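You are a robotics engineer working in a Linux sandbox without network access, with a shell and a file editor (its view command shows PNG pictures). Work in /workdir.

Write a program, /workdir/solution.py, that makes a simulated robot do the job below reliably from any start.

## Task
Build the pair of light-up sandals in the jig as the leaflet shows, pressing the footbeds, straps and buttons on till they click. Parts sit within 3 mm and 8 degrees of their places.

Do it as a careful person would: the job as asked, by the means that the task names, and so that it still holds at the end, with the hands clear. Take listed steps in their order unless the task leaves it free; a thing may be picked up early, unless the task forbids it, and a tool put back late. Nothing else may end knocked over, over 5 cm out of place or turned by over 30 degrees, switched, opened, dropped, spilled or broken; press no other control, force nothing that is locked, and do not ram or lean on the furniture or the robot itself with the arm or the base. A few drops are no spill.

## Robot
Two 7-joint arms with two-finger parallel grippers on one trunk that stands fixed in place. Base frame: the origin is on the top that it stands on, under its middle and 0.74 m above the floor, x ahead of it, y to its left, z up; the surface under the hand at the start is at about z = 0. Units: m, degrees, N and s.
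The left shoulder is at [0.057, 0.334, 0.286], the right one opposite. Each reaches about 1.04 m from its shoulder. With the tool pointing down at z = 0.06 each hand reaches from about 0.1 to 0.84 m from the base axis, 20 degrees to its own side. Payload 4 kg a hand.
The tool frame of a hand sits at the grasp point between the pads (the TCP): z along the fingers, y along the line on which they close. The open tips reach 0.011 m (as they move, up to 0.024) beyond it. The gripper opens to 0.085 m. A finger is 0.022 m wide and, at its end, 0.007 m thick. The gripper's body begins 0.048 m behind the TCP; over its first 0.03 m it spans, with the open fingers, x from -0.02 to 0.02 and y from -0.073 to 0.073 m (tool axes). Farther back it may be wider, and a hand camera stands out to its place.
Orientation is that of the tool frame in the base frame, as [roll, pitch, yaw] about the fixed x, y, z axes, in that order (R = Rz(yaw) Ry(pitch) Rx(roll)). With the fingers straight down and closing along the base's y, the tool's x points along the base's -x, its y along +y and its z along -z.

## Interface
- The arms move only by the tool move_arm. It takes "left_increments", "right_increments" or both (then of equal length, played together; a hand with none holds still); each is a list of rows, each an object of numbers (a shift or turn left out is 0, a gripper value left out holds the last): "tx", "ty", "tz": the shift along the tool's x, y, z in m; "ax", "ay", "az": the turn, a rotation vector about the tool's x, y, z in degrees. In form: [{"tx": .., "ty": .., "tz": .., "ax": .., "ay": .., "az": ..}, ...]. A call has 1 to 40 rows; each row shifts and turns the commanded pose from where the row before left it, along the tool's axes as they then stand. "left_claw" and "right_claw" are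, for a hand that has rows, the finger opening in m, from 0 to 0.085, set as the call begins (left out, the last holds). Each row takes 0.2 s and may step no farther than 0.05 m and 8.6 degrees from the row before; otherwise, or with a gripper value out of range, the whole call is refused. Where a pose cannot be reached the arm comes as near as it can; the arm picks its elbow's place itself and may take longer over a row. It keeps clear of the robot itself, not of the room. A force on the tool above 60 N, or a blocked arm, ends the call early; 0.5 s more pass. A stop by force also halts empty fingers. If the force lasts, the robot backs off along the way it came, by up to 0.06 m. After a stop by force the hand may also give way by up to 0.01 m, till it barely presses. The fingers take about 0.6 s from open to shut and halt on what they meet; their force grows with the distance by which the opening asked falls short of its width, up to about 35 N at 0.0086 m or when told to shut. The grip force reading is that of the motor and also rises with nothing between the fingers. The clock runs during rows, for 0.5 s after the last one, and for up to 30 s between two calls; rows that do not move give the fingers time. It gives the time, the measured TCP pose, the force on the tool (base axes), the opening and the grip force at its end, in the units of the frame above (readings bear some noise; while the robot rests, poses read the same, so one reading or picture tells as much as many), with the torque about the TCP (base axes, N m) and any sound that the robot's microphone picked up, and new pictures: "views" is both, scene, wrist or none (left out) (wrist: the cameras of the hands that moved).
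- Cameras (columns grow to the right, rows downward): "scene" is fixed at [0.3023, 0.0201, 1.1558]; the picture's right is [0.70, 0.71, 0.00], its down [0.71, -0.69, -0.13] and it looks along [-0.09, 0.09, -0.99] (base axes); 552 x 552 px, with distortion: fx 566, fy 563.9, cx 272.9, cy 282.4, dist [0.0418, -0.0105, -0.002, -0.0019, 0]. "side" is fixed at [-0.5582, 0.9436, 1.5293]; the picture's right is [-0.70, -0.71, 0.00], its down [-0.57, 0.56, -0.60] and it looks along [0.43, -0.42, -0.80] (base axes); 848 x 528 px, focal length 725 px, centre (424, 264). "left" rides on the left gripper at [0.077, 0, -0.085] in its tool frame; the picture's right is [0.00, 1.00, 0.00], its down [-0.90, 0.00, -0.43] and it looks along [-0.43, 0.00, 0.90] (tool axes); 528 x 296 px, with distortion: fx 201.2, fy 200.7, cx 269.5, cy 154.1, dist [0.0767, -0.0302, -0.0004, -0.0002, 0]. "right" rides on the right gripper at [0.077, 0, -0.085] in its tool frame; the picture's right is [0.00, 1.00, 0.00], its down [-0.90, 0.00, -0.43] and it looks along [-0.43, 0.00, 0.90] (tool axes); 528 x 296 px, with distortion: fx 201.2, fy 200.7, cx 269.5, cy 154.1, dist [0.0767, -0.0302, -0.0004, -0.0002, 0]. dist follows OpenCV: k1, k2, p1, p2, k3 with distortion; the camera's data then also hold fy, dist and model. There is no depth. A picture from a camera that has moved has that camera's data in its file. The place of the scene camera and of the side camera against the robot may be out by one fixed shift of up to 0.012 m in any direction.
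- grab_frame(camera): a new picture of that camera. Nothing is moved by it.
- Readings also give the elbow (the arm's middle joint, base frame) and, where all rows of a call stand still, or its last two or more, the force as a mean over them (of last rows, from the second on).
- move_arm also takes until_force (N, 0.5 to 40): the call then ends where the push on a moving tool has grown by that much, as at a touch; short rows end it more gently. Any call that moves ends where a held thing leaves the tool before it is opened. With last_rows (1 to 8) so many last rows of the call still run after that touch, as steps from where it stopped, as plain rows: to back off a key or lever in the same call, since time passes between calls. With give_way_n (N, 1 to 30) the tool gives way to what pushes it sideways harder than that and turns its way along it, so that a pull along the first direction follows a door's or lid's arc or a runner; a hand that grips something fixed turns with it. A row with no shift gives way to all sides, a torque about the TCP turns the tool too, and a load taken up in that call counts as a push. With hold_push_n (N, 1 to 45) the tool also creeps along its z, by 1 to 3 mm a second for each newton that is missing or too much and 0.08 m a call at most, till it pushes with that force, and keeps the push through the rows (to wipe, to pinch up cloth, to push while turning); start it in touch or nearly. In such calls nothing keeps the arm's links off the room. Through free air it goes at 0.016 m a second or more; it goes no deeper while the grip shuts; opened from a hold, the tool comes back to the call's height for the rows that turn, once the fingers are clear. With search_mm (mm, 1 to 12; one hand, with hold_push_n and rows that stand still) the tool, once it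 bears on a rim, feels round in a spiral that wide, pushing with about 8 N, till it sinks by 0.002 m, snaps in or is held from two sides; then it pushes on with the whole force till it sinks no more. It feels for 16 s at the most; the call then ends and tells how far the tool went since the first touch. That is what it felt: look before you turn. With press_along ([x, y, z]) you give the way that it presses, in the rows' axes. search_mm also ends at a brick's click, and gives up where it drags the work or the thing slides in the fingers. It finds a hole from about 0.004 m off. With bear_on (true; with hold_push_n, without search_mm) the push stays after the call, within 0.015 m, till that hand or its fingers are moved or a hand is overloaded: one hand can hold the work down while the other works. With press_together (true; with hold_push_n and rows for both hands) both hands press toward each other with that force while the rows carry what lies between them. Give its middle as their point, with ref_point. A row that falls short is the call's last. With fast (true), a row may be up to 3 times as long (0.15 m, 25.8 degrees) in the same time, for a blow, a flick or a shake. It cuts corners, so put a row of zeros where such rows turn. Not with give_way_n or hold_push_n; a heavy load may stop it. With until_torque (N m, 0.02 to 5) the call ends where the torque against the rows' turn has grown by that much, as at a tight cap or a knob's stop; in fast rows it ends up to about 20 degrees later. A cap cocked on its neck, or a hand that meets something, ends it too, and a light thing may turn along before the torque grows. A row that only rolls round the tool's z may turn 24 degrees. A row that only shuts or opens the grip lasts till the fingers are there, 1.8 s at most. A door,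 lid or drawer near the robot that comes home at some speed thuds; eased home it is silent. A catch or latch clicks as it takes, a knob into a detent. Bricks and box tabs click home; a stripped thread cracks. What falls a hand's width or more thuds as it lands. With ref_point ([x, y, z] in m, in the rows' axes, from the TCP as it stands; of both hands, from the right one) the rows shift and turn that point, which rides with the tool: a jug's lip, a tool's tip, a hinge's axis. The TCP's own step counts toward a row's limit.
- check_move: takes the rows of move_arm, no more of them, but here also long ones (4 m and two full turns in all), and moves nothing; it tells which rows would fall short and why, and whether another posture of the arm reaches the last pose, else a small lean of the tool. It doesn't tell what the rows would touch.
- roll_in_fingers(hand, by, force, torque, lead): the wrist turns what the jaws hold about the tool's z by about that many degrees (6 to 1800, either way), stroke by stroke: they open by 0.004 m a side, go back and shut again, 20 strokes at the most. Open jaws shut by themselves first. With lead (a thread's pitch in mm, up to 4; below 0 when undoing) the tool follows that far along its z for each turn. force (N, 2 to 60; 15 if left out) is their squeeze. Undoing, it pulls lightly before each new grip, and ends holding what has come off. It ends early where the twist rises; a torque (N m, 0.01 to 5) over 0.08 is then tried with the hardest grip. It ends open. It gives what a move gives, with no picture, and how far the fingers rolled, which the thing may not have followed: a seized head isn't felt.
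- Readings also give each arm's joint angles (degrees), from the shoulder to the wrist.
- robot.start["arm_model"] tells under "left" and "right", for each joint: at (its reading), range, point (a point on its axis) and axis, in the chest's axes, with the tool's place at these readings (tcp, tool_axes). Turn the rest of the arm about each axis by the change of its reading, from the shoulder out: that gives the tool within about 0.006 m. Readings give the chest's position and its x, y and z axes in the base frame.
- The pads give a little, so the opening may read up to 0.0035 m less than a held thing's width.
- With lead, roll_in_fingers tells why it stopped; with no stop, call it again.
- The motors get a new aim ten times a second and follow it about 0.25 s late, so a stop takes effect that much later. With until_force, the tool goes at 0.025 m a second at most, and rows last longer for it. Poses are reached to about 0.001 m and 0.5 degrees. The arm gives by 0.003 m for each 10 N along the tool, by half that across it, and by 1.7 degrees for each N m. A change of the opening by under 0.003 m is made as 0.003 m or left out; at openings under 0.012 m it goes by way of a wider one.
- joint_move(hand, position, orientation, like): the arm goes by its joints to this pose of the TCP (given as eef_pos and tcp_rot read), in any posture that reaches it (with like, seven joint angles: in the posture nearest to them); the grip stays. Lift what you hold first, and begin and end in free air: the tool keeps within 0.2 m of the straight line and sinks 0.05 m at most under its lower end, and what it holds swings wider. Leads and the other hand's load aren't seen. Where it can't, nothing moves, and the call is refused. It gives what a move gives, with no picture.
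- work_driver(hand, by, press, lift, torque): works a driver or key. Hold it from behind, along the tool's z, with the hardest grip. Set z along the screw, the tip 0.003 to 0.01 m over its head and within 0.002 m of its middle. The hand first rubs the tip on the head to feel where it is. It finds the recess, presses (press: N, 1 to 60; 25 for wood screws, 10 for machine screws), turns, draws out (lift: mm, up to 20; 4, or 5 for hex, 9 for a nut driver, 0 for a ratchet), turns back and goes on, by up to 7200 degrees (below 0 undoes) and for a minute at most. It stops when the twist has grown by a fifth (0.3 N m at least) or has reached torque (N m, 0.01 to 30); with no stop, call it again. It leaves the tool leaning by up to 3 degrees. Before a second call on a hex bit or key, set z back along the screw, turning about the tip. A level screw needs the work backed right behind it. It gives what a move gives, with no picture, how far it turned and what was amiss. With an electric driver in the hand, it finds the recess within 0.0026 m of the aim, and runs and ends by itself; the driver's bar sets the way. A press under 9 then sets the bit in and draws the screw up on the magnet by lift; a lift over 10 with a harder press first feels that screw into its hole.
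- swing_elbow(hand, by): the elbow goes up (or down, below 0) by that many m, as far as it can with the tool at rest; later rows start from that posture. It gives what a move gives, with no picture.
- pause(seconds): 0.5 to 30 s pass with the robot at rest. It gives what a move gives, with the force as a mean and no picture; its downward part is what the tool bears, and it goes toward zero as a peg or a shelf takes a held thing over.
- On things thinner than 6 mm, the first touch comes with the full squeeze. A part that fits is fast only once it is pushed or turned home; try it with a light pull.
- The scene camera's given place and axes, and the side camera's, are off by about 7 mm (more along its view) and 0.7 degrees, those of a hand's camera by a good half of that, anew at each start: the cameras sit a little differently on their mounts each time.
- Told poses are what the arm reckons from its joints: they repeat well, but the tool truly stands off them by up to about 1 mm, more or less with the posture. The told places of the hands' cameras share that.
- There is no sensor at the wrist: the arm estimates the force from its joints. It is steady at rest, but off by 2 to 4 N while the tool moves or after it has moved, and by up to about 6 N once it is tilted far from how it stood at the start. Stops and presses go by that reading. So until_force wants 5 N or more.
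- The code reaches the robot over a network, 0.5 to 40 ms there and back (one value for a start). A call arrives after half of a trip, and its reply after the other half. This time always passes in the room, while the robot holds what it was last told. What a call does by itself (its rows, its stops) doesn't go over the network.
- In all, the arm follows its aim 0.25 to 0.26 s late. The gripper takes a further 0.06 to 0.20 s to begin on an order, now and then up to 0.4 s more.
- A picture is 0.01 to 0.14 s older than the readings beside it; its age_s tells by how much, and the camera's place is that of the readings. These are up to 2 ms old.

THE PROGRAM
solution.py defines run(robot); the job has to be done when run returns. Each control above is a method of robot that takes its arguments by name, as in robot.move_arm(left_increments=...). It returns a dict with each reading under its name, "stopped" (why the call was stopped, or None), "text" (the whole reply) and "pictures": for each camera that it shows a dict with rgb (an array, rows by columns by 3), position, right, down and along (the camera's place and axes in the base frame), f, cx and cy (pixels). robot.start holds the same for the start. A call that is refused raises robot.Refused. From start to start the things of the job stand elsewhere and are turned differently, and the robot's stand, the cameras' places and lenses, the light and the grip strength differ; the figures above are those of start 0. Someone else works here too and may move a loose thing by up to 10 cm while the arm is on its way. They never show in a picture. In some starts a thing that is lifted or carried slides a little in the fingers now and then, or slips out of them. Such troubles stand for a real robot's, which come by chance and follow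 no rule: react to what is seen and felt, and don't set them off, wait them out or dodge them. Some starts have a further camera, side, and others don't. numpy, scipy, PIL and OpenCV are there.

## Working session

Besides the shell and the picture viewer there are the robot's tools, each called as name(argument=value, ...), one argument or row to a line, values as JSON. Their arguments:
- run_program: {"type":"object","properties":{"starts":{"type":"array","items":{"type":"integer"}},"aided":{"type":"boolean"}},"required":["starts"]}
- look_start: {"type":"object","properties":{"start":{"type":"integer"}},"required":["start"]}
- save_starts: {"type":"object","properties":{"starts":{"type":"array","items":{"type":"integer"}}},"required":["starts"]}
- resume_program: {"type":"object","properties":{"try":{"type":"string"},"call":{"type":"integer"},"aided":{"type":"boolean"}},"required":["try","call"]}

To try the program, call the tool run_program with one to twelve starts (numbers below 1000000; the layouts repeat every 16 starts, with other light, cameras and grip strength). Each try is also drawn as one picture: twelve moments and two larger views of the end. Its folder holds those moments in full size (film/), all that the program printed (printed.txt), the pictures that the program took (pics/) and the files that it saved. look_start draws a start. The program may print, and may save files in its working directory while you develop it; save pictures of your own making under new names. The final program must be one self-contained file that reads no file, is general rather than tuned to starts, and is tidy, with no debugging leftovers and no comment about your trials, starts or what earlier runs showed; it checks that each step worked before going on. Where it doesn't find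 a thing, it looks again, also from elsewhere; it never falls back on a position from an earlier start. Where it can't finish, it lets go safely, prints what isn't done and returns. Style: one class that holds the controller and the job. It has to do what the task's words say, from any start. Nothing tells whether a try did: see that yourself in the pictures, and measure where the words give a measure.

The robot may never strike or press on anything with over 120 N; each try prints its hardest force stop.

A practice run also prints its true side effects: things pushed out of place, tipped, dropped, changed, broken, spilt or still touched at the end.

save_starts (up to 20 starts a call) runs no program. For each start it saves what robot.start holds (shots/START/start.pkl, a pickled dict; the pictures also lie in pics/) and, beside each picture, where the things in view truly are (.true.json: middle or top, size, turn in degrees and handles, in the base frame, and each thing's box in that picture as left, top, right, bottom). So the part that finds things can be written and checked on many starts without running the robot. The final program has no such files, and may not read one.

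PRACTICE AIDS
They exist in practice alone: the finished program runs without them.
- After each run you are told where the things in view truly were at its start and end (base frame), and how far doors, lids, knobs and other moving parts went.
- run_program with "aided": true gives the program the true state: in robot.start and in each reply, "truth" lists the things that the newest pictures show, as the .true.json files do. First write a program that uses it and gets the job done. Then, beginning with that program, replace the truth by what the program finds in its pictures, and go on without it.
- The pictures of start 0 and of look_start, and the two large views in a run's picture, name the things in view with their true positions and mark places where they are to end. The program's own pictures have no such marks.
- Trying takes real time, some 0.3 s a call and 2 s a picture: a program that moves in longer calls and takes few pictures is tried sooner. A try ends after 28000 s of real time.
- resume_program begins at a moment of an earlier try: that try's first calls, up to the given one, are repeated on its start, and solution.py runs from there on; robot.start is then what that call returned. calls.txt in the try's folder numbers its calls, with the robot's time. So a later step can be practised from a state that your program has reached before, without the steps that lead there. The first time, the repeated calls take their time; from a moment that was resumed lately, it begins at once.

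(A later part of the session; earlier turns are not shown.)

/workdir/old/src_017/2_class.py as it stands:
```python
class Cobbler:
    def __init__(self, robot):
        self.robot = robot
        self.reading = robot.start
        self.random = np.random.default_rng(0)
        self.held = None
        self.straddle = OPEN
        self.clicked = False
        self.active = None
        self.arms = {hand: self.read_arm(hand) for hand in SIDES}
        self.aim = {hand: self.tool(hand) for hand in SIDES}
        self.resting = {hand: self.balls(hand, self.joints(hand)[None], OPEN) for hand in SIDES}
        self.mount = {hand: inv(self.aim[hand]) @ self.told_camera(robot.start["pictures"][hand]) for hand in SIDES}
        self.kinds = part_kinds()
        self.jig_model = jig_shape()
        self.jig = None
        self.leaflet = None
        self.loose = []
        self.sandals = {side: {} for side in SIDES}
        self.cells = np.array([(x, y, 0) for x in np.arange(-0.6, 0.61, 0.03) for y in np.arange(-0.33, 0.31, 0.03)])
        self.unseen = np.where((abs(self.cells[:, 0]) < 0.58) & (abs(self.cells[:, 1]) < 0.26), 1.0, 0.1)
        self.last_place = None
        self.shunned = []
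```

```bash
cd /workdir; cat src/1_head* src/2_class* src/3_motion*
```

```text
"""Builds the pair of light-up sandals in the jig, in the order of the leaflet.

Poses are 4x4 matrices in metres; the parts' models are written in millimetres. The jig's and the
parts' frames have x to the wearer's right, y toward the toes and z up from their underside.
"""
import itertools
import math

import cv2
import numpy as np
from scipy.interpolate import CubicSpline
from scipy.spatial import cKDTree
from scipy.spatial.transform import Rotation

SIDES = ("left", "right")
X, Y, Z = np.eye(3)
STEPS = ("{} outsole", "light module", "arch shank", "ball cushion", "{} footbed", "toe strap", "instep strap",
         "heel strap", "round button", "flower button")
OPEN = 0.085
STIFFNESS = 2500.0  # N/m along the tool
PAD_STIFFNESS = 25000.0
TRAVEL_FLOOR = 0.105  # above everything on the bench and in the jig
LIFT = 0.11
MARGIN = 0.003  # between each open finger and the part
SQUEEZE = 0.011  # by which the opening asked for falls short of the part
LEANS = (-38, 56)  # how far the hand can lean with its finger tips at the bench
CAMERA = np.array([[0.0, -0.9028, -0.43, 0.0768], [1.0, 0.0, 0.0, 0.0], [0.0, -0.43, 0.9028, -0.0845], [0, 0, 0, 1]])

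# Hue and half its range in degrees, least saturation.
PAINTS = {"red": (2, 9, 0.5), "orange": (17, 14, 0.55), "yellow": (46, 11, 0.5), "green": (124, 22, 0.35),
          "teal": (181, 16, 0.45), "blue": (232, 26, 0.3), "pink": (339, 14, 0.3), "brown": (31, 9, 0.4)}
LABELS = ["none", "dark", "light", "hidden", *PAINTS]
HIDDEN = LABELS.index("hidden")
TINTS = np.float32([0 * Z, Z, 0 * Z, 0 * Z] + [(math.cos(math.radians(hue)), math.sin(math.radians(hue)), 0)
                                               for hue, _, _ in PAINTS.values()])
# The range of hues and the least saturation by which parts are first noticed, and the score that they must reach.
FAMILIES = {"brown": (23, 40, 0.33, 0.55), "warm": (205, 27, 0.18, 0.38), "yellow": (38, 70, 0.35, 0.4),
            "green": (95, 155, 0.2, 0.3), "teal": (165, 200, 0.35, 0.5), "dark": (0, 0, 0, 0.62)}

SOLE = np.array([
    (3.0, -87.7), (15.2, -83.9), (25.2, -75.1), (30.5, -63.1), (31.3, -50.3), (31.0, -38.1), (30.6, -26.1),
    (31.8, -12.6), (32.3, 0.2), (33.9, 12.1), (38.3, 25.8), (38.9, 39.0), (39.0, 51.2), (35.9, 63.3), (28.2, 73.7),
    (18.0, 81.0), (6.3, 85.6), (-6.0, 87.6), (-18.5, 87.4), (-29.9, 81.8), (-36.7, 70.2), (-39.1, 56.7), (-39.2, 44.2),
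    (-39.0, 30.7), (-36.9, 20.0), (-32.9, 7.3), (-32.4, -8.0), (-29.8, -20.1), (-27.7, -30.7), (-30.8, -41.9),
    (-31.4, -54.1), (-29.7, -66.9), (-21.7, -79.1), (-9.8, -86.3), (3.0, -87.7)])
NEST_X = {"left": -53.36, "right": 53.36}
NEST_FLOOR, JIG_TOP, JIG_HALF = 10.6, 15.0, (113.0, 108.0)
SOLE_TOP, BED_FLOOR = 17.9, 14.0
LEAFLET_TILT = 60


# ---------------------------------------------------------------- geometry

def turn(axis, degrees):
    return Rotation.from_rotvec(np.multiply.outer(np.radians(degrees), axis)).as_matrix()


def frame(place=(0, 0, 0), rot=None, yaw=0.0):
    pose = np.eye(4)
    pose[:3, :3], pose[:3, 3] = turn(Z, yaw) if rot is None else rot, place
    return pose


def nudge(delta):
    return frame(delta[:3], Rotation.from_rotvec(delta[3:]).as_matrix())


def twist(pose):
    return np.r_[pose[:3, 3], Rotation.from_matrix(pose[:3, :3]).as_rotvec()]


def inv(pose):
    return np.linalg.inv(pose)


def raised(pose, by):
    return frame(by * Z) @ pose


def carry(pose, points):
    return points @ pose[:3, :3].T + pose[:3, 3]


def twins(kind, pose):
    """All the poses in which a part of this kind lies as it does in the given one."""
    return [pose @ frame(yaw=yaw) for yaw in range(0, 360, kind["period"])]


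def heading(pose):
    return math.degrees(math.atan2(pose[1, 0], pose[0, 0]))


def down(yaw, lean=0.0):
    """Tool pointing down with its camera looking along yaw; leaning forward lifts the camera."""
    return turn(Z, yaw) @ np.diag([-1.0, 1.0, -1.0]) @ turn(Y, lean)


def wrap(degrees, period=360.0):
    return (degrees + period / 2) % period - period / 2


def length(v):
    return np.sqrt(np.einsum("...i,...i", v, v))


def unit(v):
    return v / np.maximum(length(v), 1e-12)[..., None]


def segment_distance(points, a, b):
    t = np.clip(((points - a) * np.subtract(b, a)).sum(-1) / (np.subtract(b, a) ** 2).sum(-1), 0, 1)
    return length(points - a - t[..., None] * np.subtract(b, a))


def best_of(results):
    return max(results, key=lambda result: result[0])


def middle_of(image):
    moments = cv2.moments(image)
    return np.array([moments["m10"], moments["m01"]]) / moments["m00"]


def tip_reach(opening):
    """How far the finger tips stand beyond the TCP at this opening."""
    return np.sqrt(0.0575 ** 2 - (opening / 2 - 0.0055) ** 2) - 0.0333


def tip_height(tool, width):
    """Height of the lowest point of the round finger tips as they straddle something of this width."""
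    corners = itertools.product((-0.0063, 0.0063), np.multiply((-1, 1), width / 2 + MARGIN + 0.008), [tip_reach(width)])
    return carry(tool, np.array(list(corners)) - 0.0047 * Z)[:, 2].min() - 0.0047


def upright_lean(grip):
    """The lean of the hand at which a part in this grip stands upright."""
    return math.degrees(math.atan2(grip[0, 2], -grip[2, 2]))


def middle(kind, pose):
    return carry(pose, kind["middle"])


def on_bench(pose):
    return pose[2, 2] > 0.9999 and abs(pose[2, 3]) < 0.001


# ---------------------------------------------------------------- models

def circle(radius, count=24):
    angle = np.arange(count) * 2 * np.pi / count
    return np.c_[np.cos(angle), np.sin(angle)] * np.reshape(radius, (-1, 1))


def oblong(width, depth, corner=0.0):
    """Counter-clockwise outline of a rectangle with round corners."""
    angle = np.radians(np.add.outer([0, 90, 180, 270], [0, 30, 60, 90] if corner else [45]).ravel())
    signs = np.repeat([[1, 1], [-1, 1], [-1, -1], [1, -1]], len(angle) // 4, axis=0)
    return signs * (np.array([width, depth]) / 2 - corner) + corner * np.c_[np.cos(angle), np.sin(angle)]


def grown(outline, by):
    sides = unit(np.roll(outline, -1, 0) - outline)
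    along = unit(sides + np.roll(sides, 1, 0))
    return outline + by * np.c_[along[:, 1], -along[:, 0]] / (along * sides).sum(1, keepdims=True)


def level(outline, z):
    return np.c_[outline, np.full(len(outline), z)]


def skin(rings, labels):
    """Faces between successive counter-clockwise rings; labels is broadcast over (ring, corner)."""
    rings = np.array(rings)
    turned = np.roll(rings, -1, axis=1)
    quads = np.stack([rings[:-1], turned[:-1], turned[1:], rings[1:]], 2)
    codes = np.vectorize(LABELS.index)(np.broadcast_to(labels, quads.shape[:2]))
    return quads.reshape(-1, 4, 3), codes.ravel()


def prism(outline, low, high, label, bevel=0.0, spine=None):
    """Upright prism; its ends are fanned out from the spine, by default from the middle."""
    spine = np.tile(outline.mean(0), (len(outline), 1)) if spine is None else spine
    rings = [level(spine, low), level(outline, low), level(outline, high - bevel)]
    rings += [level(grown(outline, -bevel), high)] if bevel else []
    return skin(rings + [level(spine, high)], label)


def shape(solids, rims=()):
    """A model: solids with labelled faces, and rims that have the darker side on their left."""
    quads, labels = (np.concatenate(column) for column in zip(*solids))
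    keys = [tuple(corner) for corner in np.round(quads.reshape(-1, 3) * 1000).astype(int)]
    ends = [keys[i - i % 4 + (i + 1) % 4] for i in range(len(keys))]
    owner = {pair: i // 4 for i, pair in enumerate(zip(keys, ends))}
    twins = np.array([owner.get(pair, i // 4) for i, pair in enumerate(zip(ends, keys))]).reshape(-1, 4)
    lines = np.concatenate([np.stack([rim, np.roll(rim, -1, 0)], 1) for rim in rims] + [np.zeros((0, 2, 3))])
    edges = np.concatenate([np.stack([quads, np.roll(quads, -1, 1)], 2).reshape(-1, 2, 3), lines])
    dots = (edges[:, :1] + np.linspace(0, 1, 12)[:, None] * np.diff(edges, axis=1)).reshape(-1, 3)
    dots = dots[np.unique(np.round(dots / 2.5), axis=0, return_index=True)[1]]
    return dict(quads=quads / 1000, labels=labels, twins=twins, rims=lines / 1000, dots=dots / 1000)


def squashed(model, grip, share):
    """The model as it looks in this grip when the fingers have squeezed it to a share of its width."""
    squeeze = inv(grip) @ np.diag([1, share, 1, 1]) @ grip
    return dict(model, **{key: carry(squeeze, model[key]) for key in ("quads", "rims", "dots")})


def sole_outline(side, by=0.0):
    points = CubicSpline(np.arange(len(SOLE)), SOLE, bc_type="periodic")(np.arange(0, len(SOLE) - 1, 0.5))
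    points = grown(points, by)
    return points if side == "right" else points[::-1] * [-1, 1]


def sole_spine(outline):
    return np.c_[np.zeros(len(outline)), outline[:, 1].clip(-55, 50)]


def jig_shape():
    solids = []
    for side, x in NEST_X.items():
        rim = sole_outline(side, 0.64)
        rings = [level(grown(rim, 8), JIG_TOP), level(rim, JIG_TOP), level(rim, NEST_FLOOR),
                 level(sole_spine(rim), NEST_FLOOR)]
        solids.append(skin(np.array(rings) + [x, 0, 0], [["dark"], ["dark"], ["light"]]))
    plate = np.stack(np.meshgrid(np.linspace(-1, 1, 60), np.linspace(-1, 1, 60)), -1).reshape(-1, 2)
    plate = level(plate[abs(plate).max(1) > 0.9] * JIG_HALF, JIG_TOP)
    lugs = [level(circle(11) + [x, -95], 10) for x in (-124, 124)]
    return dict(shape(solids), dots=np.vstack([plate, *lugs]) / 1000,
                plate=shape([prism(oblong(*np.multiply(JIG_HALF, 2), 6), 0, JIG_TOP, "dark")]))


def pockets():
    """Outlines of the light's, the shank's and the cushion's pocket."""
    return [oblong(21.4, 28.4, 3) + [0, -56.6], oblong(13.3, 39.4, 3) + [0, -11.1], circle(17.77, 32) + [0, 41.5]]


def outsole_shape(side, filled=0):
    """The outsole's rims, without those of the pockets that are filled."""
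    slots = [oblong(13.6, 4.6) + [0, -83.2]]
    for x, y, span in ((34.14, 39.4, 17.6), (27.1, -3.0, 17.6), (26.7, -53.6, 13.6)):
        slots += [oblong(4.6, span) + [sign * x, y] for sign in (-1, 1)]
    rims = [level(pocket, BED_FLOOR) for pocket in pockets()[filled:]] + [level(slot, SOLE_TOP) for slot in slots]
    outline = sole_outline(side)
    return shape([prism(outline, 0, BED_FLOOR - 0.5, "hidden", spine=sole_spine(outline))],
                 rims + [level(outline[::-1], SOLE_TOP)])


def outsole_colours(side):
    """What shows of the outsole's brown layer: its underside and the floors of its pockets."""
    outline = sole_outline(side)
    return shape([skin([level(sole_spine(outline), 0), level(outline, 0)], "brown"),
                  *(prism(grown(pocket, -2), 9, 10, "brown") for pocket in pockets())])


def footbed_shape(side):
    outline = sole_outline(side, -9.45)
    return shape([prism(outline, 0, 9.65, "teal", 0.8, sole_spine(outline))])


def bow(half_span, foot, knee, crown, power):
    """Points and outward normals of an arch on two straight legs, from its right foot to its left."""
    angle = np.linspace(0, np.pi, 19)
    x, rise = np.sign(np.cos(angle)) * abs(np.cos(angle)) ** power, abs(np.sin(angle)) ** power
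    points = np.vstack([[half_span, foot], np.c_[half_span * x, knee + (crown - knee) * rise], [-half_span, foot]])
    along = unit(np.gradient(points, axis=0))
    along[:2], along[-2:] = (0, 1), (0, -1)
    return points, np.c_[along[:, 1], -along[:, 0]]


def band(path, outward, wide, widths, bead, body, trim):
    """A strap along a path, with a piping of radius `bead` on both edges."""
    angle = np.radians([-40, 0, 45, 90, 135, 180, 220])
    rings = []
    for point, out, width in zip(path, outward, widths):
        half = np.c_[bead * np.cos(angle), width / 2 - bead + bead * np.sin(angle)]
        half[[0, -1], 0] = 1.62, -1.62
        section = np.vstack([half, -half])
        rings.append(point + section[:, :1] * out + section[:, 1:] * wide)
    return skin([np.tile(path[0], (14, 1)), *rings, np.tile(path[-1], (14, 1))], ([trim] * 6 + [body]) * 2)


def arch_shape(half_span, crown, boss, stud, body, trim):
    points, outward = bow(half_span, 10.2, 17.2, crown, 0.85)
    widths = 19.2 + 4.7 * (points[:, 1] - 10.2) / (crown - 10.2)
    return shape([band(np.insert(points, 1, 0, 1), np.insert(outward, 1, 0, 1), Y, widths, 1.9, body, trim),
                  prism(circle(7.5, 16), crown, boss, body), prism(circle(3.05, 16), boss, stud, "light", 1.0),
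                  *(prism(oblong(3.2, 15.9) + [x, 0], 0, 10.2, body) for x in (-half_span, half_span))])


def heel_shape():
    points, outward = bow(26.72, -18.8, -10.1, 17.0, 1.0)
    legs = [oblong(3.2, 12.1) + [x, 12.75] for x in (-26.72, 26.72)] + [oblong(12.1, 3.2) + [0, -17]]
    return shape([band(level(-points, 37.6), level(outward, 0), Z, np.full(len(points), 20.2), 1.1, "orange", "blue"),
                  *(prism(leg, 0, 29.5, "orange") for leg in legs)])


def light_shape():
    marks = [circle(6.5), oblong(9, 3.4) + [0, 10.1], oblong(9, 3.4) - [0, 10.1]]
    return shape([prism(oblong(20, 27, 3.1), 0, 8.55, "green", 0.7), prism(circle(6.5), 8.55, 8.7, "light")],
                 [level(mark[::-1], 8.7) for mark in marks])


def flower_shape():
    angle = np.radians(wrap(np.arange(48) * 7.5, 60))
    petals = circle(6.35 * np.cos(angle) + np.sqrt(4.66 ** 2 - (6.35 * np.sin(angle)) ** 2), 48)
    return shape([prism(petals, 5.3, 9.5, "yellow"), prism(circle(7.5), 0, 5.3, "yellow"),
                  prism(circle(3.5), 9.5, 10, "light")])


def leaflet_print():
    """How dark the leaflet's print is, against its mean, in squares of 5 mm from its lower left corner."""
    sheet = np.zeros((60, 84), np.float32)
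    for row, column in itertools.product(range(3), range(4)):
        ink = 1.6 if (row, column) in ((2, 0), (0, 2), (0, 3)) else 1
        cv2.ellipse(sheet, (11 + 21 * column, round(7.6 + 17.6 * row)), (8, 5), 0, 0, 360, ink, -1)
    sheet[2:15, 67:81], sheet[54:58, 2:62] = 1.6, 0.6
    return sheet - sheet.mean()


def finger_shape(opening):
    """The two pads in the tool's frame, with the links behind them."""
    half, tip = 500 * opening + 0.35, 1000 * tip_reach(opening) - 0.9
    solids = []
    for sign in (-1, 1):
        inner, outer = sorted([sign * half, sign * (half + 7.7)])
        quads, labels = prism(oblong(21.9, 37, 4.7) + [0, tip - 18.5], inner, outer, "dark")
        solids += [(quads[..., [0, 2, 1]] * [1, -1, 1], labels),
                   prism(oblong(28, 40) + [0, sign * (half + 20)], -70, tip - 33, "hidden"),
                   prism(oblong(18, 14) + [0, sign * (half + 12)], -40, tip - 14, "hidden")]
    return shape(solids)


def part_kinds():
    """What the program knows of each kind of part, by name.

    seat: its (y, z) on the outsole. entry, inside: how far above its seat it first meets the sandal, and is surely
    past the rim. period: the turn after which it looks the same. grip: (x, y, z) of the finger tips while fitting it,
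    its width there, and whether they close along its x. handles: likewise, the middles of the faces by which it can
< truncated lines 340-432 >
...[i]))
            moved[:, :3, 3] = points[-1] - moved[:, :3, :3] @ point
        return np.stack(points, 1), np.stack(axes, 1), moved @ arm["tool"]

    def postures(self, hand, tools, swivel, branch):
        """Joint angles for many tool poses, each with its elbow swivel and shoulder branch, and which exist."""
        def zyz(m, sign):
            return (np.arctan2(sign * m[:, 1, 2], sign * m[:, 0, 2]), sign * np.arccos(np.clip(m[:, 2, 2], -1, 1)),
                    np.arctan2(sign * m[:, 2, 1], -sign * m[:, 2, 0]))

        arm = self.arms[hand]
        upper, fore, wrist = arm["links"]
        span = tools[:, :3, 3] - wrist * tools[:, :3, 2] - arm["shoulder"]
        for _ in range(3):
            out, far = unit(span), np.clip(length(span), 0.15, upper + fore - 0.004)[:, None]
            ahead = (upper ** 2 - fore ** 2 + far ** 2) / (2 * far)
            above = unit(Z - out[:, 2:] * out)
            side = np.cos(swivel)[:, None] * above + np.sin(swivel)[:, None] * np.cross(out, above)
            first = (ahead * out + np.sqrt(upper ** 2 - ahead ** 2) * side) / upper
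            second = (far * out - upper * first) / fore
            hinge = unit(np.cross(first, second))
            frames = [np.stack([np.cross(hinge, link), hinge, link], 2) for link in (first, second)]
            hand_turn = frames[1].transpose(0, 2, 1) @ tools[:, :3, :3] @ arm["upright"].T
            q = arm["sign"] * np.stack([*zyz(frames[0], branch), np.arccos(np.clip((first * second).sum(1), -1, 1)),
                                        *zyz(hand_turn, 1)], 1)
            miss = (tools - self.chain(arm, q)[2])[:, :3, 3]
            span = span + miss
        return q, length(miss) < 0.003

    @staticmethod
    def nimbleness(q):
        """Roughly how many radians these postures are from one in which the arm loses a direction of motion."""
        shoulder, wrist = np.sin(q[..., 1]), np.sin(q[..., 5])
        return np.minimum.reduce([np.hypot(shoulder, 0.4 * np.cos(q[..., 2])), np.hypot(shoulder, wrist),
                                  np.hypot(wrist, 0.4 * np.cos(q[..., 4]))])

    # ------------------------------------------------------------ clearance

    def balls(self, hand, q, opening):
        """The arm as balls: 6 on the upper arm, 5 on the forearm, then the hand with its camera and load."""
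        joints, _, tools = self.chain(self.arms[hand], q)
        share = np.linspace(0, 1, 6)[:, None]
        upper = joints[:, 1:2] * (1 - share) + joints[:, 3:4] * share
        fore = joints[:, 3:4] * (1 - share[1:]) + joints[:, 5:6] * share[1:]
        body = [(0, side * y, z, r) for side in (-1, 1) for y, z, r in ((0.012, -0.045, 0.017), (0.002, -0.011, 0.011))]
        body += [(0, 0, -0.25, 0.042), (0, 0, -0.2, 0.044), (0, 0, -0.15, 0.044), (0, 0, -0.1, 0.04),
                 (0.082, 0, -0.096, 0.022), (0.055, 0, -0.115, 0.02), (-0.04, 0, -0.125, 0.028)]
        for side in (-1, 1):
            body += [(0.05, side * 0.022, -0.165, 0.028), (0, side * 0.05, -0.062, 0.024)]
        if self.held and self.held["hand"] == hand:
            dots = self.held["kind"]["model"]["dots"]
            body += [(*dot, 0.002) for dot in carry(self.held["grip"], dots[::len(dots) // 16 + 1])]
        body, opening = np.array(body), np.reshape(opening, (-1, 1, 1))
        centres = np.tile(body[:, :3], (len(q), 1, 1))
        centres[:, :4] += np.sign(body[:4, :3]) * Y * opening / 2 + Z * tip_reach(opening)
        centres = centres @ tools[:, :3, :3].transpose(0, 2, 1) + tools[:, None, :3, 3]
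        radii = np.r_[0.06, 0.05, 0.047, 0.047, 0.05, 0.062, 0.046, 0.044, 0.04, 0.04, 0.052, body[:, 3]]
        return np.concatenate([upper, fore, centres], 1), radii

    def room_gap(self, points, columns=SIDES):
        """Distance from the walls, the leaflet, the boxes behind it, the camera pole and the arms' columns."""
        across, ahead, z = np.moveaxis(carry(inv(self.jig), points), -1, 0)
        along, behind, _ = np.moveaxis(carry(inv(self.leaflet), points), -1, 0)
        before = carry(frame(rot=turn(X, -LEAFLET_TILT)), np.stack([along, behind, z], -1))[..., 2]
        leaflet = np.maximum.reduce([before - 0.008, abs(along) - 0.222, z - 0.275])
        gaps = [0.615 - across, 0.48 - ahead, leaflet, np.maximum(0.31 - ahead, z - 0.13),
                segment_distance(points, -0.05 * Z, 0.04 * Z) - 0.05,
                segment_distance(points, (-0.06, 0, 0.09), (0.05, 0, 0.09)) - 0.033,
                segment_distance(points, (0.016, 0, 0.1), (-0.2, 0, 0.9)) - 0.022]
        shoulders = [self.arms[hand]["shoulder"] for hand in columns]
        return np.minimum.reduce(gaps + [segment_distance(points, top * [1, 1, 0], top) - 0.048 for top in shoulders])

    def clearance(self, hand, q, opening, floor):
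        """Least distance of each posture from the room, a level floor, itself and the other arm at rest."""
        centres, radii = self.balls(hand, q, opening)
        other = self.other(hand)
        gaps = np.c_[self.room_gap(centres[:, :9], [other]), self.room_gap(centres[:, 9:])]
        others, other_radii = self.resting[other]
        gaps = np.minimum.reduce([gaps, centres[..., 2] - floor,
                                  (length(centres[:, :, None] - others[0]) - other_radii).min(2)])
        own = length(centres[:, 10:, None] - centres[:, None, :3]) - radii[:3]
        gaps[:, 10:] = np.minimum(gaps[:, 10:], own.min(2))
        return (gaps - radii)[:, 1:].min(1)

    def rank(self, hand, paths, opening, floor=-0.05):
        """For each path of tool poses: its cost, infinite if the arm can't follow it, and the posture to begin in."""
        paths, opening = np.array(paths), np.broadcast_to(opening, len(paths))
        swivels = np.radians([0, -12, 12, -26, 26, -42, 42, -60, 60])
        index, swivel, branch = (v.ravel() for v in np.meshgrid(np.arange(len(paths)), swivels, [1, -1]))
        cost, first, limits = 1.5 * swivel ** 2, None, self.arms[hand]["range"]
        costs, starts = np.full(len(paths), np.inf), np.zeros((len(paths), 7))
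        for step in range(paths.shape[1]):
            q, keep = self.postures(hand, paths[index, step], swivel, branch)
            first = q if first is None else first
            slack = np.degrees(np.minimum(q - limits[:, 0], limits[:, 1] - q))
            keep &= (slack.min(1) > 2) & (slack[:, ::2].min(1) > 8) & (abs(q - first).max(1) < 1.2)
            keep &= self.nimbleness(q) > 0.14
            gap = np.zeros(len(q))
            if keep.any():
                gap[keep] = self.clearance(hand, q[keep], opening[index[keep]], floor)
            keep &= gap > 0.006
            if not keep.any():
                return costs, starts
            cost = cost + 0.5 * (6 * np.exp(-gap.clip(0) / 0.01) + np.exp(-slack.min(1).clip(0) / 5)
                                 + 3 * np.exp(-self.nimbleness(q) / 0.12))
            index, swivel, branch, first, cost = (v[keep] for v in (index, swivel, branch, first, cost))
        cost = cost + 0.05 * abs(first - self.joints(hand)).sum(1)
        order = np.argsort(-cost)
        costs[index[order]], starts[index[order]] = cost[order], first[order]
        return costs, starts

    def route(self, hand, goal, direct):
        """Postures that lead to the goal by straight joint moves through free air, or None."""
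        arm, start, opening = self.arms[hand], self.joints(hand), self.opening(hand)
        ends = self.clearance(hand, np.array([start, goal]), opening, TRAVEL_FLOOR - 0.02)

        def free(a, b):
            q = np.linspace(a, b, int(abs(b - a).max() / 0.05) + 3)
            places, need = self.chain(arm, q)[2][:, :3, 3], np.full(len(q), 0.02)
            if (segment_distance(places, places[0], places[-1] + 1e-6).max() > 0.16
                    or places[:, 2].min() < places[[0, -1], 2].min() - 0.035
                    or self.nimbleness(q).min() < min(0.22, self.nimbleness(q[[0, -1]]).min() - 0.01)):
                return False
            for end, gap in zip((start, goal), ends):
                need = np.minimum(need, gap - 0.004 + 0.02 * abs(q - end)[:, :6].max(1))
            return (self.clearance(hand, q, opening, TRAVEL_FLOOR - 0.02) >= need).all()

        if direct and free(start, goal):
            return [goal]
        spread = np.array([0.5, 0.35, 0.4, 0.35, 0.3, 0.3, 0.6])
        heads, tails = [], []
        for attempt in range(800):
            via = start + self.random.uniform() * (goal - start)
            via = np.clip(via + self.random.normal(0, spread) * min(0.15 + attempt / 100, 1.5),
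                          arm["range"][:, 0] + 0.1, arm["range"][:, 1] - 0.1)
            if (self.nimbleness(via) < 0.25 or self.chain(arm, via[None])[2][0, 2, 2] > -0.5
                    or self.clearance(hand, via[None], opening, TRAVEL_FLOOR)[0] < 0.02):
                continue
            head, tail = free(start, via), free(via, goal)
            if head and tail:
                return [via, goal]
            if attempt > 40 and (head or tail):
                for far in (tails if head else heads)[-6:]:
                    if free(via, far):
                        return [via, far, goal] if head else [far, via, goal]
                (heads if head else tails).append(via)
        return None

    # ------------------------------------------------------------ moving

    @staticmethod
    def other(hand):
        return SIDES[1 - SIDES.index(hand)]

    def tool(self, hand):
        rot = Rotation.from_euler("xyz", self.reading[hand + "_tcp_rot"], degrees=True).as_matrix()
        return frame(self.reading[hand + "_eef_pos"], rot)

    def joints(self, hand):
        return np.radians(self.reading[hand + "_joint angles"])

    def opening(self, hand):
        return min(max(self.reading[hand + "_gripper_width"], 0.0), OPEN)

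    def note(self, *words):
        print(f"[{self.reading['time']:.0f} s]", *words)

    def arrive(self, hand, pose):
        """Take in the end of a move to this pose; gives the reason if it was stopped, raises if the load is gone."""
        self.aim[hand] = self.tool(hand) if self.reading["stopped"] else pose
        self.clicked |= any(sound in str(self.reading.get("heard")) for sound in ("snap", "click"))
        if self.held:
            self.feel_load()
            if "left the tool" in str(self.reading["stopped"]):
                raise RuntimeError("it has slid in the fingers")
        return self.reading["stopped"]

    def travel(self, hand, tool, posture):
        """Go through free air to a tool pose in the given posture; tells whether the arm got there."""
        if self.active not in (None, hand):
            self.park(self.active)
        self.active = hand
        for attempt in range(2):
            way = self.route(hand, posture, direct=attempt == 0)
            if way is None:
                break
            try:
                for q, pose in zip(way, [*self.chain(self.arms[hand], np.array(way))[2][:-1], tool]):
                    self.reading = self.robot.joint_move(
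                        hand=hand, position=pose[:3, 3].tolist(), like=np.degrees(q).tolist(),
                        orientation=Rotation.from_matrix(pose[:3, :3]).as_euler("xyz", degrees=True).tolist())
                    if self.arrive(hand, pose):
                        raise RuntimeError("the arm was stopped on its way: " + self.reading["stopped"])
                return True
            except self.robot.Refused:
                continue
        return False

    def reach(self, hands, paths, extra=0.0, floor=-0.05, openings=None):
        """Travel to the start of the cheapest path that one of the hands can follow; gives hand and path or None."""
        options = []
        for hand, more in zip(hands, np.broadcast_to(extra, (len(hands), len(paths)))):
            costs, starts = self.rank(hand, paths, self.opening(hand) if openings is None else openings, floor)
            costs = costs + more + 0.4 * (hand != self.active)
            options += [(costs[i], hand, i, starts[i]) for i in np.flatnonzero(np.isfinite(costs))]
        for _, hand, index, posture in sorted(options, key=lambda option: option[0])[:12]:
            if openings is not None and self.clearance(hand, posture[None], self.opening(hand), floor)[0] < 0.01:
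                self.move(hand, claw=min(openings[index], self.opening(hand)), rest=3)
            if self.travel(hand, paths[index][0], posture):
                return hand, index
        return None

    def park(self, hand):
        """Hold the hand high in front of its own column, out of the other arm's way."""
        outward = 1 if hand == "left" else 0
        base = self.arms[hand]["shoulder"] * [1, 1, 0]
        spots = [[frame(base + turn(Z, bearing) @ [0.27, 0, height], down(bearing))]
                 for height in (0.6, 0.45) for bearing in (25 * outward, 0, -20, 20)]
        self.reach([hand], spots, extra=np.arange(len(spots)))
        self.resting[hand] = self.balls(hand, self.joints(hand)[None], OPEN)
        self.active = None

    def play(self, hand, poses, claw=None, **how):
        """Take the commanded pose through these poses, one row each; gives the reason if the call was stopped."""
        rows = []
        for last, pose in zip([self.aim[hand], *poses], poses):
            step = twist(inv(last) @ pose)
            rows.append(dict(zip(("tx", "ty", "tz", "ax", "ay", "az"), [*step[:3], *np.degrees(step[3:])])))
        how[hand + "_increments"] = [{key: float(value) for key, value in row.items()} for row in rows]
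        if claw is not None:
            how[hand + "_claw"] = float(np.clip(claw, 0, OPEN))
        self.reading = self.robot.move_arm(**how)
        return self.arrive(hand, poses[-1])

    def move(self, hand, goal=None, step=0.02, rest=0, **how):
        """Take the commanded pose to the goal along a straight line, then stand still for `rest` rows."""
        start = self.aim[hand]
        way = np.zeros(6) if goal is None else twist(inv(start) @ goal)
        count = min(math.ceil(max(length(way[:3]) / step, length(way[3:]) / 0.1, 1)), 40 - rest)
        poses = [start @ nudge(way * (k + 1) / count) for k in range(count)]
        return self.play(hand, poses + poses[-1:] * rest, **how)

    def lag(self, hand):
        """How far the tool is held up above its commanded pose."""
        return (self.tool(hand) - self.aim[hand])[2, 3]

    def sink(self, hand, goal):
        """Go down to the goal in small steps, steering by the readings; tells whether nothing held the tool up."""
        height = (self.aim[hand] - goal)[2, 3]
        count = max(round(height / 0.0016), 1)
        for _ in range(count):
            miss = twist(inv(self.tool(hand)) @ goal) * [1, 1, 0, 0, 0, 1]
            self.move(hand, raised(self.aim[hand] @ nudge(0.6 * miss.clip(-0.005, 0.005)), -height / count))
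            if self.lag(hand) > 0.0019:
                return False
        return True
```

```bash
cd /workdir; sed -n 335,383p src/1_head.py; cat src/2_class.py; sed -n 1,20p src/3_motion.py
```

```text
    """What the program knows of each kind of part, by name.

    seat: its (y, z) on the outsole. entry, inside: how far above its seat it first meets the sandal, and is surely
    past the rim. period: the turn after which it looks the same. grip: (x, y, z) of the finger tips while fitting it,
    its width there, and whether they close along its x. handles: likewise, the middles of the faces by which it can
    be fetched. force: how hard it is pushed home in the grip; inlays get no push. top: (y, z) and opening of the
    finger tips to press on it or, for an inlay, on it and the rim around it."""
    def kind(model, family, seat, heights, period, grips, force, top, **more):
        grips = [(np.array(grip[:3]) / 1000, grip[3] / 1000, grip[4]) for grip in grips]
        paints = [LABELS[label] for label in set(model["labels"]) if LABELS[label] in PAINTS]
        ends = np.array([model["dots"].min(0), model["dots"].max(0)])
        return dict(model=model, colours=model, family=family, paints=paints, middle=ends.mean(0), period=period,
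                    seat=np.array([0, *seat]) / 1000, entry=heights[0] / 1000, inside=heights[1] / 1000, grip=grips[0],
                    handles=grips[1:], force=force, clicks=force > 10, top=np.array(top) / 1000) | more

    def slab(outline, height, paint, bevel):
        return shape([prism(outline, 0, height, paint, bevel)])

    kinds = {
        "light module": kind(light_shape(), "green", (-56.6, 5), (9, 6), 180,
                             [(0, 0, 4, 20, True), (0, 0, 4.3, 20, True), (0, 0, 4.3, 27, False)], 0, (0, 9, 15)),
        "arch shank": kind(slab(oblong(12, 38, 2.7), 8.6, "dark", 1.4), "dark", (-11.1, 5), (9, 6), 180,
                           [(0, 0, 4, 12, True), (0, 0, 4.3, 38, False), *((0, y, 4.3, 12, True) for y in (0, -12, 12))],
                           0, (0, 9, 6), reversible=True),
        "ball cushion": kind(slab(circle(17, 32), 8.6, "pink", 1.3), "warm", (41.5, 5), (9, 6), 30,
                             [(0, 0, 4, 34, True), (0, 0, 4.3, 34, True)], 0, (0, 9, 26), reversible=True),
        "toe strap": kind(arch_shape(34.15, 41.9, 44.3, 48.6, "orange", "blue"), "warm", (39.4, 7.9), (10, 3), 180,
                          [(0, 0, 31, 23.8, False), (0, 0, 39, 23.8, False), (0, 0, 17, 71.5, True)], 26, (0, 48.6, 0)),
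        "instep strap": kind(arch_shape(27.15, 52.8, 55.4, 59.5, "blue", "orange"), "warm", (-3, 7.9), (10, 3), 180,
                             [(0, 0, 42, 23.8, False), (0, 0, 50, 23.8, False), (0, 0, 19, 57.5, True)], 26, (0, 59.5, 0)),
        "heel strap": kind(heel_shape(), "warm", (-66.3, 7.9), (10, 3), 360,
                           [(0, 10, 28, 56.7, True), (0, 11, 33, 56.7, True), (0, -16, 37, 5.5, False)], 26, (4, 47.7, 45)),
        "round button": kind(slab(circle(7.8), 10.4, "red", 0.6), "warm", (-3, 63.3), (4.1, 1.1), 30,
                             [(0, 0, 3, 15.6, True), (0, 0, 5.2, 15.6, True)], 26, (0, 10.4, 0), stud="instep strap"),
        "flower button": kind(flower_shape(), "yellow", (39.4, 52.2), (4.3, 1.3), 60,
                              [(0, 0, 3, 20.3, False), (0, 0, 7.4, 20.3, False), (0, 0, 7.4, 22, True)],
                              26, (0, 10, 0), stud="toe strap")}
    for side in SIDES:
        kinds[side + " outsole"] = kind(
            outsole_shape(side), "brown", (0, 0), (JIG_TOP - NEST_FLOOR, 1.4), 360,
            [(0, -3, 8, 65.5, True), (0, -3, 11, 65.5, True), *((x, -11, 16, 25.5, True) for x in (-19.5, 19.5))],
            4, (-3, SOLE_TOP, 52), paints=["brown"], colours=outsole_colours(side))
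        kinds[side + " footbed"] = kind(
            footbed_shape(side), "teal", (0, BED_FLOOR), (SOLE_TOP - BED_FLOOR, 0.9), 360,
            [(0, -5, 4.8, 47, True), (0, -5, 4.8, 47, True), (0, 40, 4.8, 59, True), (0, -50, 4.8, 44, True)],
            26, (-5, 9.65, 0))
    return {name: dict(kind, name=name) for name, kind in kinds.items()}


class Cobbler:
    def __init__(self, robot):
        self.robot = robot
        self.troubles = (RuntimeError, ArithmeticError, ValueError, robot.Refused)
        self.reading = robot.start
        self.random = np.random.default_rng(0)
        self.held = None
        self.straddle = OPEN
        self.clicked = False
        self.active = None
        self.arms = {hand: self.read_arm(hand) for hand in SIDES}
        self.aim = {hand: self.tool(hand) for hand in SIDES}
        self.resting = {hand: self.balls(hand, self.joints(hand)[None], OPEN) for hand in SIDES}
        self.mount = {hand: inv(self.aim[hand]) @ self.told_camera(robot.start["pictures"][hand]) for hand in SIDES}
        self.kinds = part_kinds()
        self.jig_model = jig_shape()
        self.jig = None
        self.leaflet = None
        self.loose = []
        self.sandals = {side: {} for side in SIDES}
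        self.cells = np.array([(x, y, 0) for x in np.arange(-0.6, 0.61, 0.03) for y in np.arange(-0.33, 0.31, 0.03)])
        self.unseen = np.where((abs(self.cells[:, 0]) < 0.58) & (abs(self.cells[:, 1]) < 0.26), 1.0, 0.1)
        self.interest = np.ones(len(self.cells))
        self.last_place = None
        self.fallen = False
        self.shunned = []
        self.hindrance = None

    # ------------------------------------------------------------ kinematics

    def read_arm(self, hand):
        model = self.robot.start["arm_model"][hand]
        chest = np.array(self.robot.start["chest position"])
        arm = dict(at=np.radians(model["at"]), range=np.radians(model["range"]), point=model["point"] + chest,
                   axis=unit(np.array(model["axis"])), tool=frame(model["tcp"] + chest, self.tool(hand)[:3, :3]))
        arm["range"][2] = -1.4, 1.4  # beyond this the shoulder passes its singular posture
        joints, axes, tool = (v[0] for v in self.chain(arm, np.zeros((1, 7))))
        return dict(arm, upright=tool[:3, :3], sign=np.sign([axes[i, 2 - i % 2] for i in range(7)]),
                    shoulder=np.array([*joints[0, :2], joints[1, 2]]),
                    links=np.diff([*joints[[1, 3, 5], 2], tool[2, 3]]))

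    @staticmethod
    def chain(arm, q):
        """Places and axes of the joints, and the tool's pose, for many postures."""
        moved, points, axes = np.tile(np.eye(4), (len(q), 1, 1)), [], []
        for i, (point, axis) in enumerate(zip(arm["point"], arm["axis"])):
            points.append(moved[:, :3, :3] @ point + moved[:, :3, 3])
            axes.append(moved[:, :3, :3] @ axis)
```

```bash
cd /workdir; cat src/4_vision.py
```

```text
    # ------------------------------------------------------------ pictures

    @staticmethod
    def told_camera(picture):
        axes = np.array([picture[key] for key in ("right", "down", "along")], float).T
        return frame(picture["position"], Rotation.from_matrix(axes).as_matrix())

    def as_view(self, name, picture):
        rgb = picture["rgb"].astype(np.float32)
        flat = rgb[:int(len(rgb) * 0.6):3, ::3].reshape(-1, 3)
        grey = flat[(np.ptp(flat, axis=1) < 0.25 * flat.max(1)) & (flat.min(1) > 50) & (flat.max(1) < 235)]
        cast = np.median(grey / grey.mean(1, keepdims=True), axis=0) if len(grey) > 500 else np.ones(3)
        view = dict(name=name, rgb=(rgb / cast).astype(np.float32), hiders=[], camera=self.told_camera(picture),
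                    focal=np.array([picture["f"], picture.get("fy", picture["f"])]),
                    centre=np.array([picture["cx"], picture["cy"]]), dist=np.array(picture.get("dist", [0.0] * 5)))
        if name in SIDES:
            tool = self.tool(name)
            view.update(tool=tool, camera=tool @ self.mount[name], hiders=[(finger_shape(self.opening(name)), tool)])
            if self.held and self.held["hand"] == name:
                view["hiders"].append((self.held["model"], tool @ self.held["grip"]))
        return view

    def look(self, camera):
        return self.as_view(camera, self.robot.grab_frame(camera=camera)["pictures"][camera])

    @staticmethod
    def pixels(view, points):
        """Picture coordinates of points given in the camera's frame."""
        x, y = np.moveaxis(points[..., :2] / np.maximum(points[..., 2:], 1e-3), -1, 0)
        k1, k2, p1, p2, _ = view["dist"]
        r2 = np.minimum(x * x + y * y, 2.5)
        gain = 1 + k1 * r2 + k2 * r2 ** 2
        u = x * gain + 2 * p1 * x * y + p2 * (r2 + 2 * x * x)
        v = y * gain + p1 * (r2 + 2 * y * y) + 2 * p2 * x * y
        return np.stack([u, v], -1) * view["focal"] + view["centre"]

    def project(self, view, points):
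        return self.pixels(view, carry(inv(view["camera"]), points))

    def on_level(self, view, spots, z):
        """The points at height z that these spots of the picture show."""
        rays = np.zeros((*spots.shape[:-1], 3)) + Z
        for _ in range(8):
            rays[..., :2] += (spots - self.pixels(view, rays)) / view["focal"]
        rays, eye = rays @ view["camera"][:3, :3].T, view["camera"][:3, 3]
        return eye + rays * (z - eye[2]) / np.minimum(rays[..., 2:], -0.05)

    def sample(self, view, image, points):
        """What the image, which goes with this view, has at these points of the room."""
        return cv2.remap(np.float32(image), np.float32(self.project(view, points))[None], None, cv2.INTER_NEAREST)[0]

    @staticmethod
    def likeness(rgb, paint):
        """From 0 to 1: how well each colour fits the paint."""
        hue, span, least = PAINTS[paint]
        hsv = cv2.cvtColor(rgb.reshape(-1, 1, 3), cv2.COLOR_RGB2HSV).reshape(rgb.shape)
        saturation = hsv[..., 1] * hsv[..., 2] / (hsv[..., 2] + 15)
        return (np.clip(0.5 + (span - abs(wrap(hsv[..., 0] - hue))) / 6, 0, 1)
                * np.clip(0.5 + (saturation - least) / 0.25, 0, 1))

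    @staticmethod
    def facing(quads):
        normal = np.cross(quads[:, 2] - quads[:, 0], quads[:, 3] - quads[:, 1])
        return (normal * quads.mean(1)).sum(1) < -1e-14

    def draw(self, view, things, window=None, zoom=1):
        """Label picture of (model, pose) pairs; window is (left, top, width, height)."""
        left, top, width, height = window or (0, 0, *view["rgb"].shape[1::-1])
        canvas = np.zeros((height * zoom, width * zoom), np.uint8)
        quads = np.concatenate([carry(inv(view["camera"]) @ pose, model["quads"]) for model, pose in things])
        labels = np.concatenate([model["labels"] for model, _ in things])
        shown = np.flatnonzero(self.facing(quads) & (quads[..., 2].min(1) > 0.005))
        corners = (self.pixels(view, quads).clip(-3000, 3000) - [left - 0.5, top - 0.5]) * zoom - 0.5
        corners = np.round(corners * 16).astype(np.int32)
        for i in shown[np.argsort(-length(quads[shown].mean(1)))]:
            cv2.fillConvexPoly(canvas, corners[i], int(labels[i]), shift=4)
        return canvas

    # ------------------------------------------------------------ fitting models to edges

    @staticmethod
    def first_hit(quads, labels, rays):
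        """Label and depth of the nearest face along each ray; all in the camera's frame, rays at unit depth."""
        corners = np.concatenate([quads[:, [0, 1, 2]], quads[:, [0, 2, 3]]])
        solid = abs(np.linalg.det(corners)) > 1e-13
        if not solid.any():
            return np.zeros(len(rays), int), np.full(len(rays), np.inf)
        inverse = inv(corners[solid]).astype(np.float32)
        a, b, c = (rays.astype(np.float32) @ inverse[:, :, k].T for k in range(3))
        nearness = (a + b + c) * ((a >= 0) & (b >= 0) & (c >= 0))
        nearest, most = nearness.argmax(1), nearness.max(1)
        return np.where(most > 0, np.tile(labels, 2)[solid][nearest], 0), 1 / np.maximum(most, 1e-6)

    def outline(self, view, model, pose, others):
        """Points on the edges that the model shows, their directions, and the labels on their two sides.

        The poses of the model and of the others, which may hide it, are in the camera's frame."""
        quads, labels = carry(pose, model["quads"]), model["labels"]
        front = self.facing(quads)
        drawn = (front & (labels != HIDDEN))[:, None] & (~front[model["twins"]]
                                                         | (labels[model["twins"]] < labels[:, None]))
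        lines = np.stack([model["quads"], np.roll(model["quads"], -1, 1)], 2)[drawn]
        lines, solid_count = np.concatenate([lines, model["rims"]]), len(lines)
        ends = carry(pose, lines)
        spans = length(np.diff(self.pixels(view, ends), axis=1)[:, 0]) * (ends[..., 2].min(1) > 0.02)
        marks = np.r_[0, np.cumsum(np.minimum(spans, 400))]
        stations = np.arange(0.7, marks[-1], max(1.5, marks[-1] / 450))
        which = np.searchsorted(marks, stations) - 1
        share = ((stations - marks[which]) / np.diff(marks)[which])[:, None]
        points = lines[which, 0] * (1 - share) + lines[which, 1] * share
        along = unit(lines[which, 1] - lines[which, 0])
        seen, ahead = carry(pose, points), carry(pose, points + 1e-4 * along)
        rays = seen / seen[:, 2:]
        across = np.cross(unit(ahead / ahead[:, 2:] - rays), Z) / view["focal"][0]
        quads, labels = [quads[front]], [labels[front]]
        for other, other_pose in others:
            faces = carry(other_pose, other["quads"])
            quads.append(faces[self.facing(faces)])
            labels.append(np.full(len(quads[-1]), HIDDEN))
        probes = np.concatenate([rays + k * across for k in (0.03, -0.03, 1.6, -1.6)])
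        hit, depth = (v.reshape(4, -1) for v in self.first_hit(np.concatenate(quads), np.concatenate(labels), probes))
        is_rim, covered = which >= solid_count, depth < seen[:, 2] - 0.0007
        keep = ~covered[:2].any(0) & ~(covered & (hit == HIDDEN)).any(0)
        hit[hit == HIDDEN] = 0
        keep &= np.where(is_rim, ~covered.any(0), (hit[0] != hit[1]) & (hit[0] == hit[2]) & (hit[1] == hit[3]))
        at = self.pixels(view, seen)
        keep &= ((at > 3) & (at < np.array(view["rgb"].shape[1::-1]) - 4)).all(1)
        sides = np.where(is_rim, [[LABELS.index("dark")], [0]], hit[:2]).T
        return points[keep], along[keep], sides[keep]

    def match(self, view, model, pose, others, radius):
        """Find the model's edges in the picture, at most radius pixels from where this pose puts them."""
        points, along, sides = self.outline(view, model, pose, others)
        at = self.pixels(view, carry(pose, points))
        tangent = unit(self.pixels(view, carry(pose, points + 1e-4 * along)) - at)
        normal = np.c_[-tangent[:, 1], tangent[:, 0]]
        if not len(points):
            return points, at, normal, 0
        steps = np.arange(-radius - 2, radius + 2.1, 0.5)
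        spots = (at[:, None] + steps[:, None] * normal[:, None]).astype(np.float32)
        profile = sum(cv2.remap(view["rgb"], spots + np.float32(k * tangent[:, None]), None, cv2.INTER_CUBIC,
                                borderMode=cv2.BORDER_REPLICATE) for k in (-0.7, 0, 0.7)).clip(0) / 3
        grey = profile.mean(2)
        shade, tint = np.log(grey + 12), profile - grey[..., None]
        sharpness, chroma = abs(grey[:, 2:] - grey[:, :-2]), length(tint[:, 2:] - tint[:, :-2])
        strength = np.zeros_like(grey[:, 4:-4])
        for code in set(sides.ravel()) - {0}:
            for side, sign in ((0, 1), (1, -1)):
                rows = sides[:, side] == code
                if LABELS[code] not in PAINTS:
                    rows &= sides.max(1) < HIDDEN
                    rise = shade[rows, 5:-3] - shade[rows, 3:-5]
                    strength[rows] = rise * sign * (5 if LABELS[code] == "dark" else -5)
                elif rows.any():
                    fit = self.likeness(profile[rows], LABELS[code])
                    step = np.clip(sign * (fit[:, 1:-7] - fit[:, 7:-1]), 0, 1)
                    strength[rows] = np.maximum(strength[rows], step * chroma[rows, 3:-3] / 25)
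                    sharpness[rows] = chroma[rows]
        peaks = np.where(sharpness[:, 3:-3] >= np.maximum(sharpness[:, 2:-4], sharpness[:, 4:-2]), strength, 0)
        best = (np.sqrt(peaks.clip(0)) * np.exp(-0.5 * (steps[4:-4] / radius) ** 2)).argmax(1)
        rows = np.arange(len(best))
        before, peak, after = (sharpness[rows, best + k] for k in (2, 3, 4))
        offset = steps[best + 4] + 0.25 * (after - before) / np.maximum(2 * peak - before - after, 1e-6)
        found = peaks[rows, best] > 0.25
        return points[found], (at + offset[:, None] * normal)[found], normal[found], len(points)

    def adjust(self, scene, sigma, radii):
        """Parameters at which the scene's edges meet those in the pictures, and the share of its edges that do.

        scene(parameters) lists (view, camera, model, pose, others); sigma is how far each parameter may stray."""
        delta = np.zeros(len(sigma))
        for radius in radii:
            matches = [self.match(view, model, inv(camera) @ pose, [(m, inv(camera) @ p) for m, p in others], radius)
                       for view, camera, model, pose, others in scene(delta)]
            count = sum(len(points) for points, *_ in matches)
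            if count < 6:
                return delta, 0.0

            def misses(d):
                return np.concatenate([
                    ((self.pixels(view, carry(inv(camera) @ pose, points)) - at) * normal).sum(1)
                    for (view, camera, _, pose, _), (points, at, normal, _) in zip(scene(d), matches)])

            now, change = misses(delta), np.zeros(len(sigma))
            slopes = np.stack([(misses(delta + 1e-5 * axis) - now) / 1e-5 for axis in np.eye(len(sigma))], 1)
            for scale in (0.6, 0.4, 0.25, 0.18, 0.18, 0.18):
                weight = 500 * len(matches) / max(count, 40) / (1 + ((now + slopes @ change) / (scale * radius)) ** 2)
                change = -np.linalg.solve((slopes.T * weight) @ slopes + np.diag(sigma ** -2),
                                          (slopes.T * weight) @ now + delta / sigma ** 2)
            delta = delta + change
        return delta, (abs(misses(delta)) < 0.7).sum() / sum(expected for *_, expected in matches)

    def fit(self, view, model, pose, spread, radii=(5, 3, 2), pivot=None, others=()):
        """Pose at which the model meets the picture, and how well it does.

        spread is how far it may shift (mm) and turn (degrees), along and about the axes of the pivot."""
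        pivot = frame(pose[:3, 3]) if pivot is None else pivot
        rest, others = inv(pivot) @ pose, [*others, *(hider for hider in view["hiders"] if hider[0] is not model)]
        sigma = np.r_[np.array(spread[:3]) / 1000, np.radians(spread[3:])] + 1e-7
        delta, quality = self.adjust(lambda d: [(view, view["camera"], model, pivot @ nudge(d) @ rest, others)],
                                     sigma, radii)
        return pivot @ nudge(delta) @ rest, quality
```

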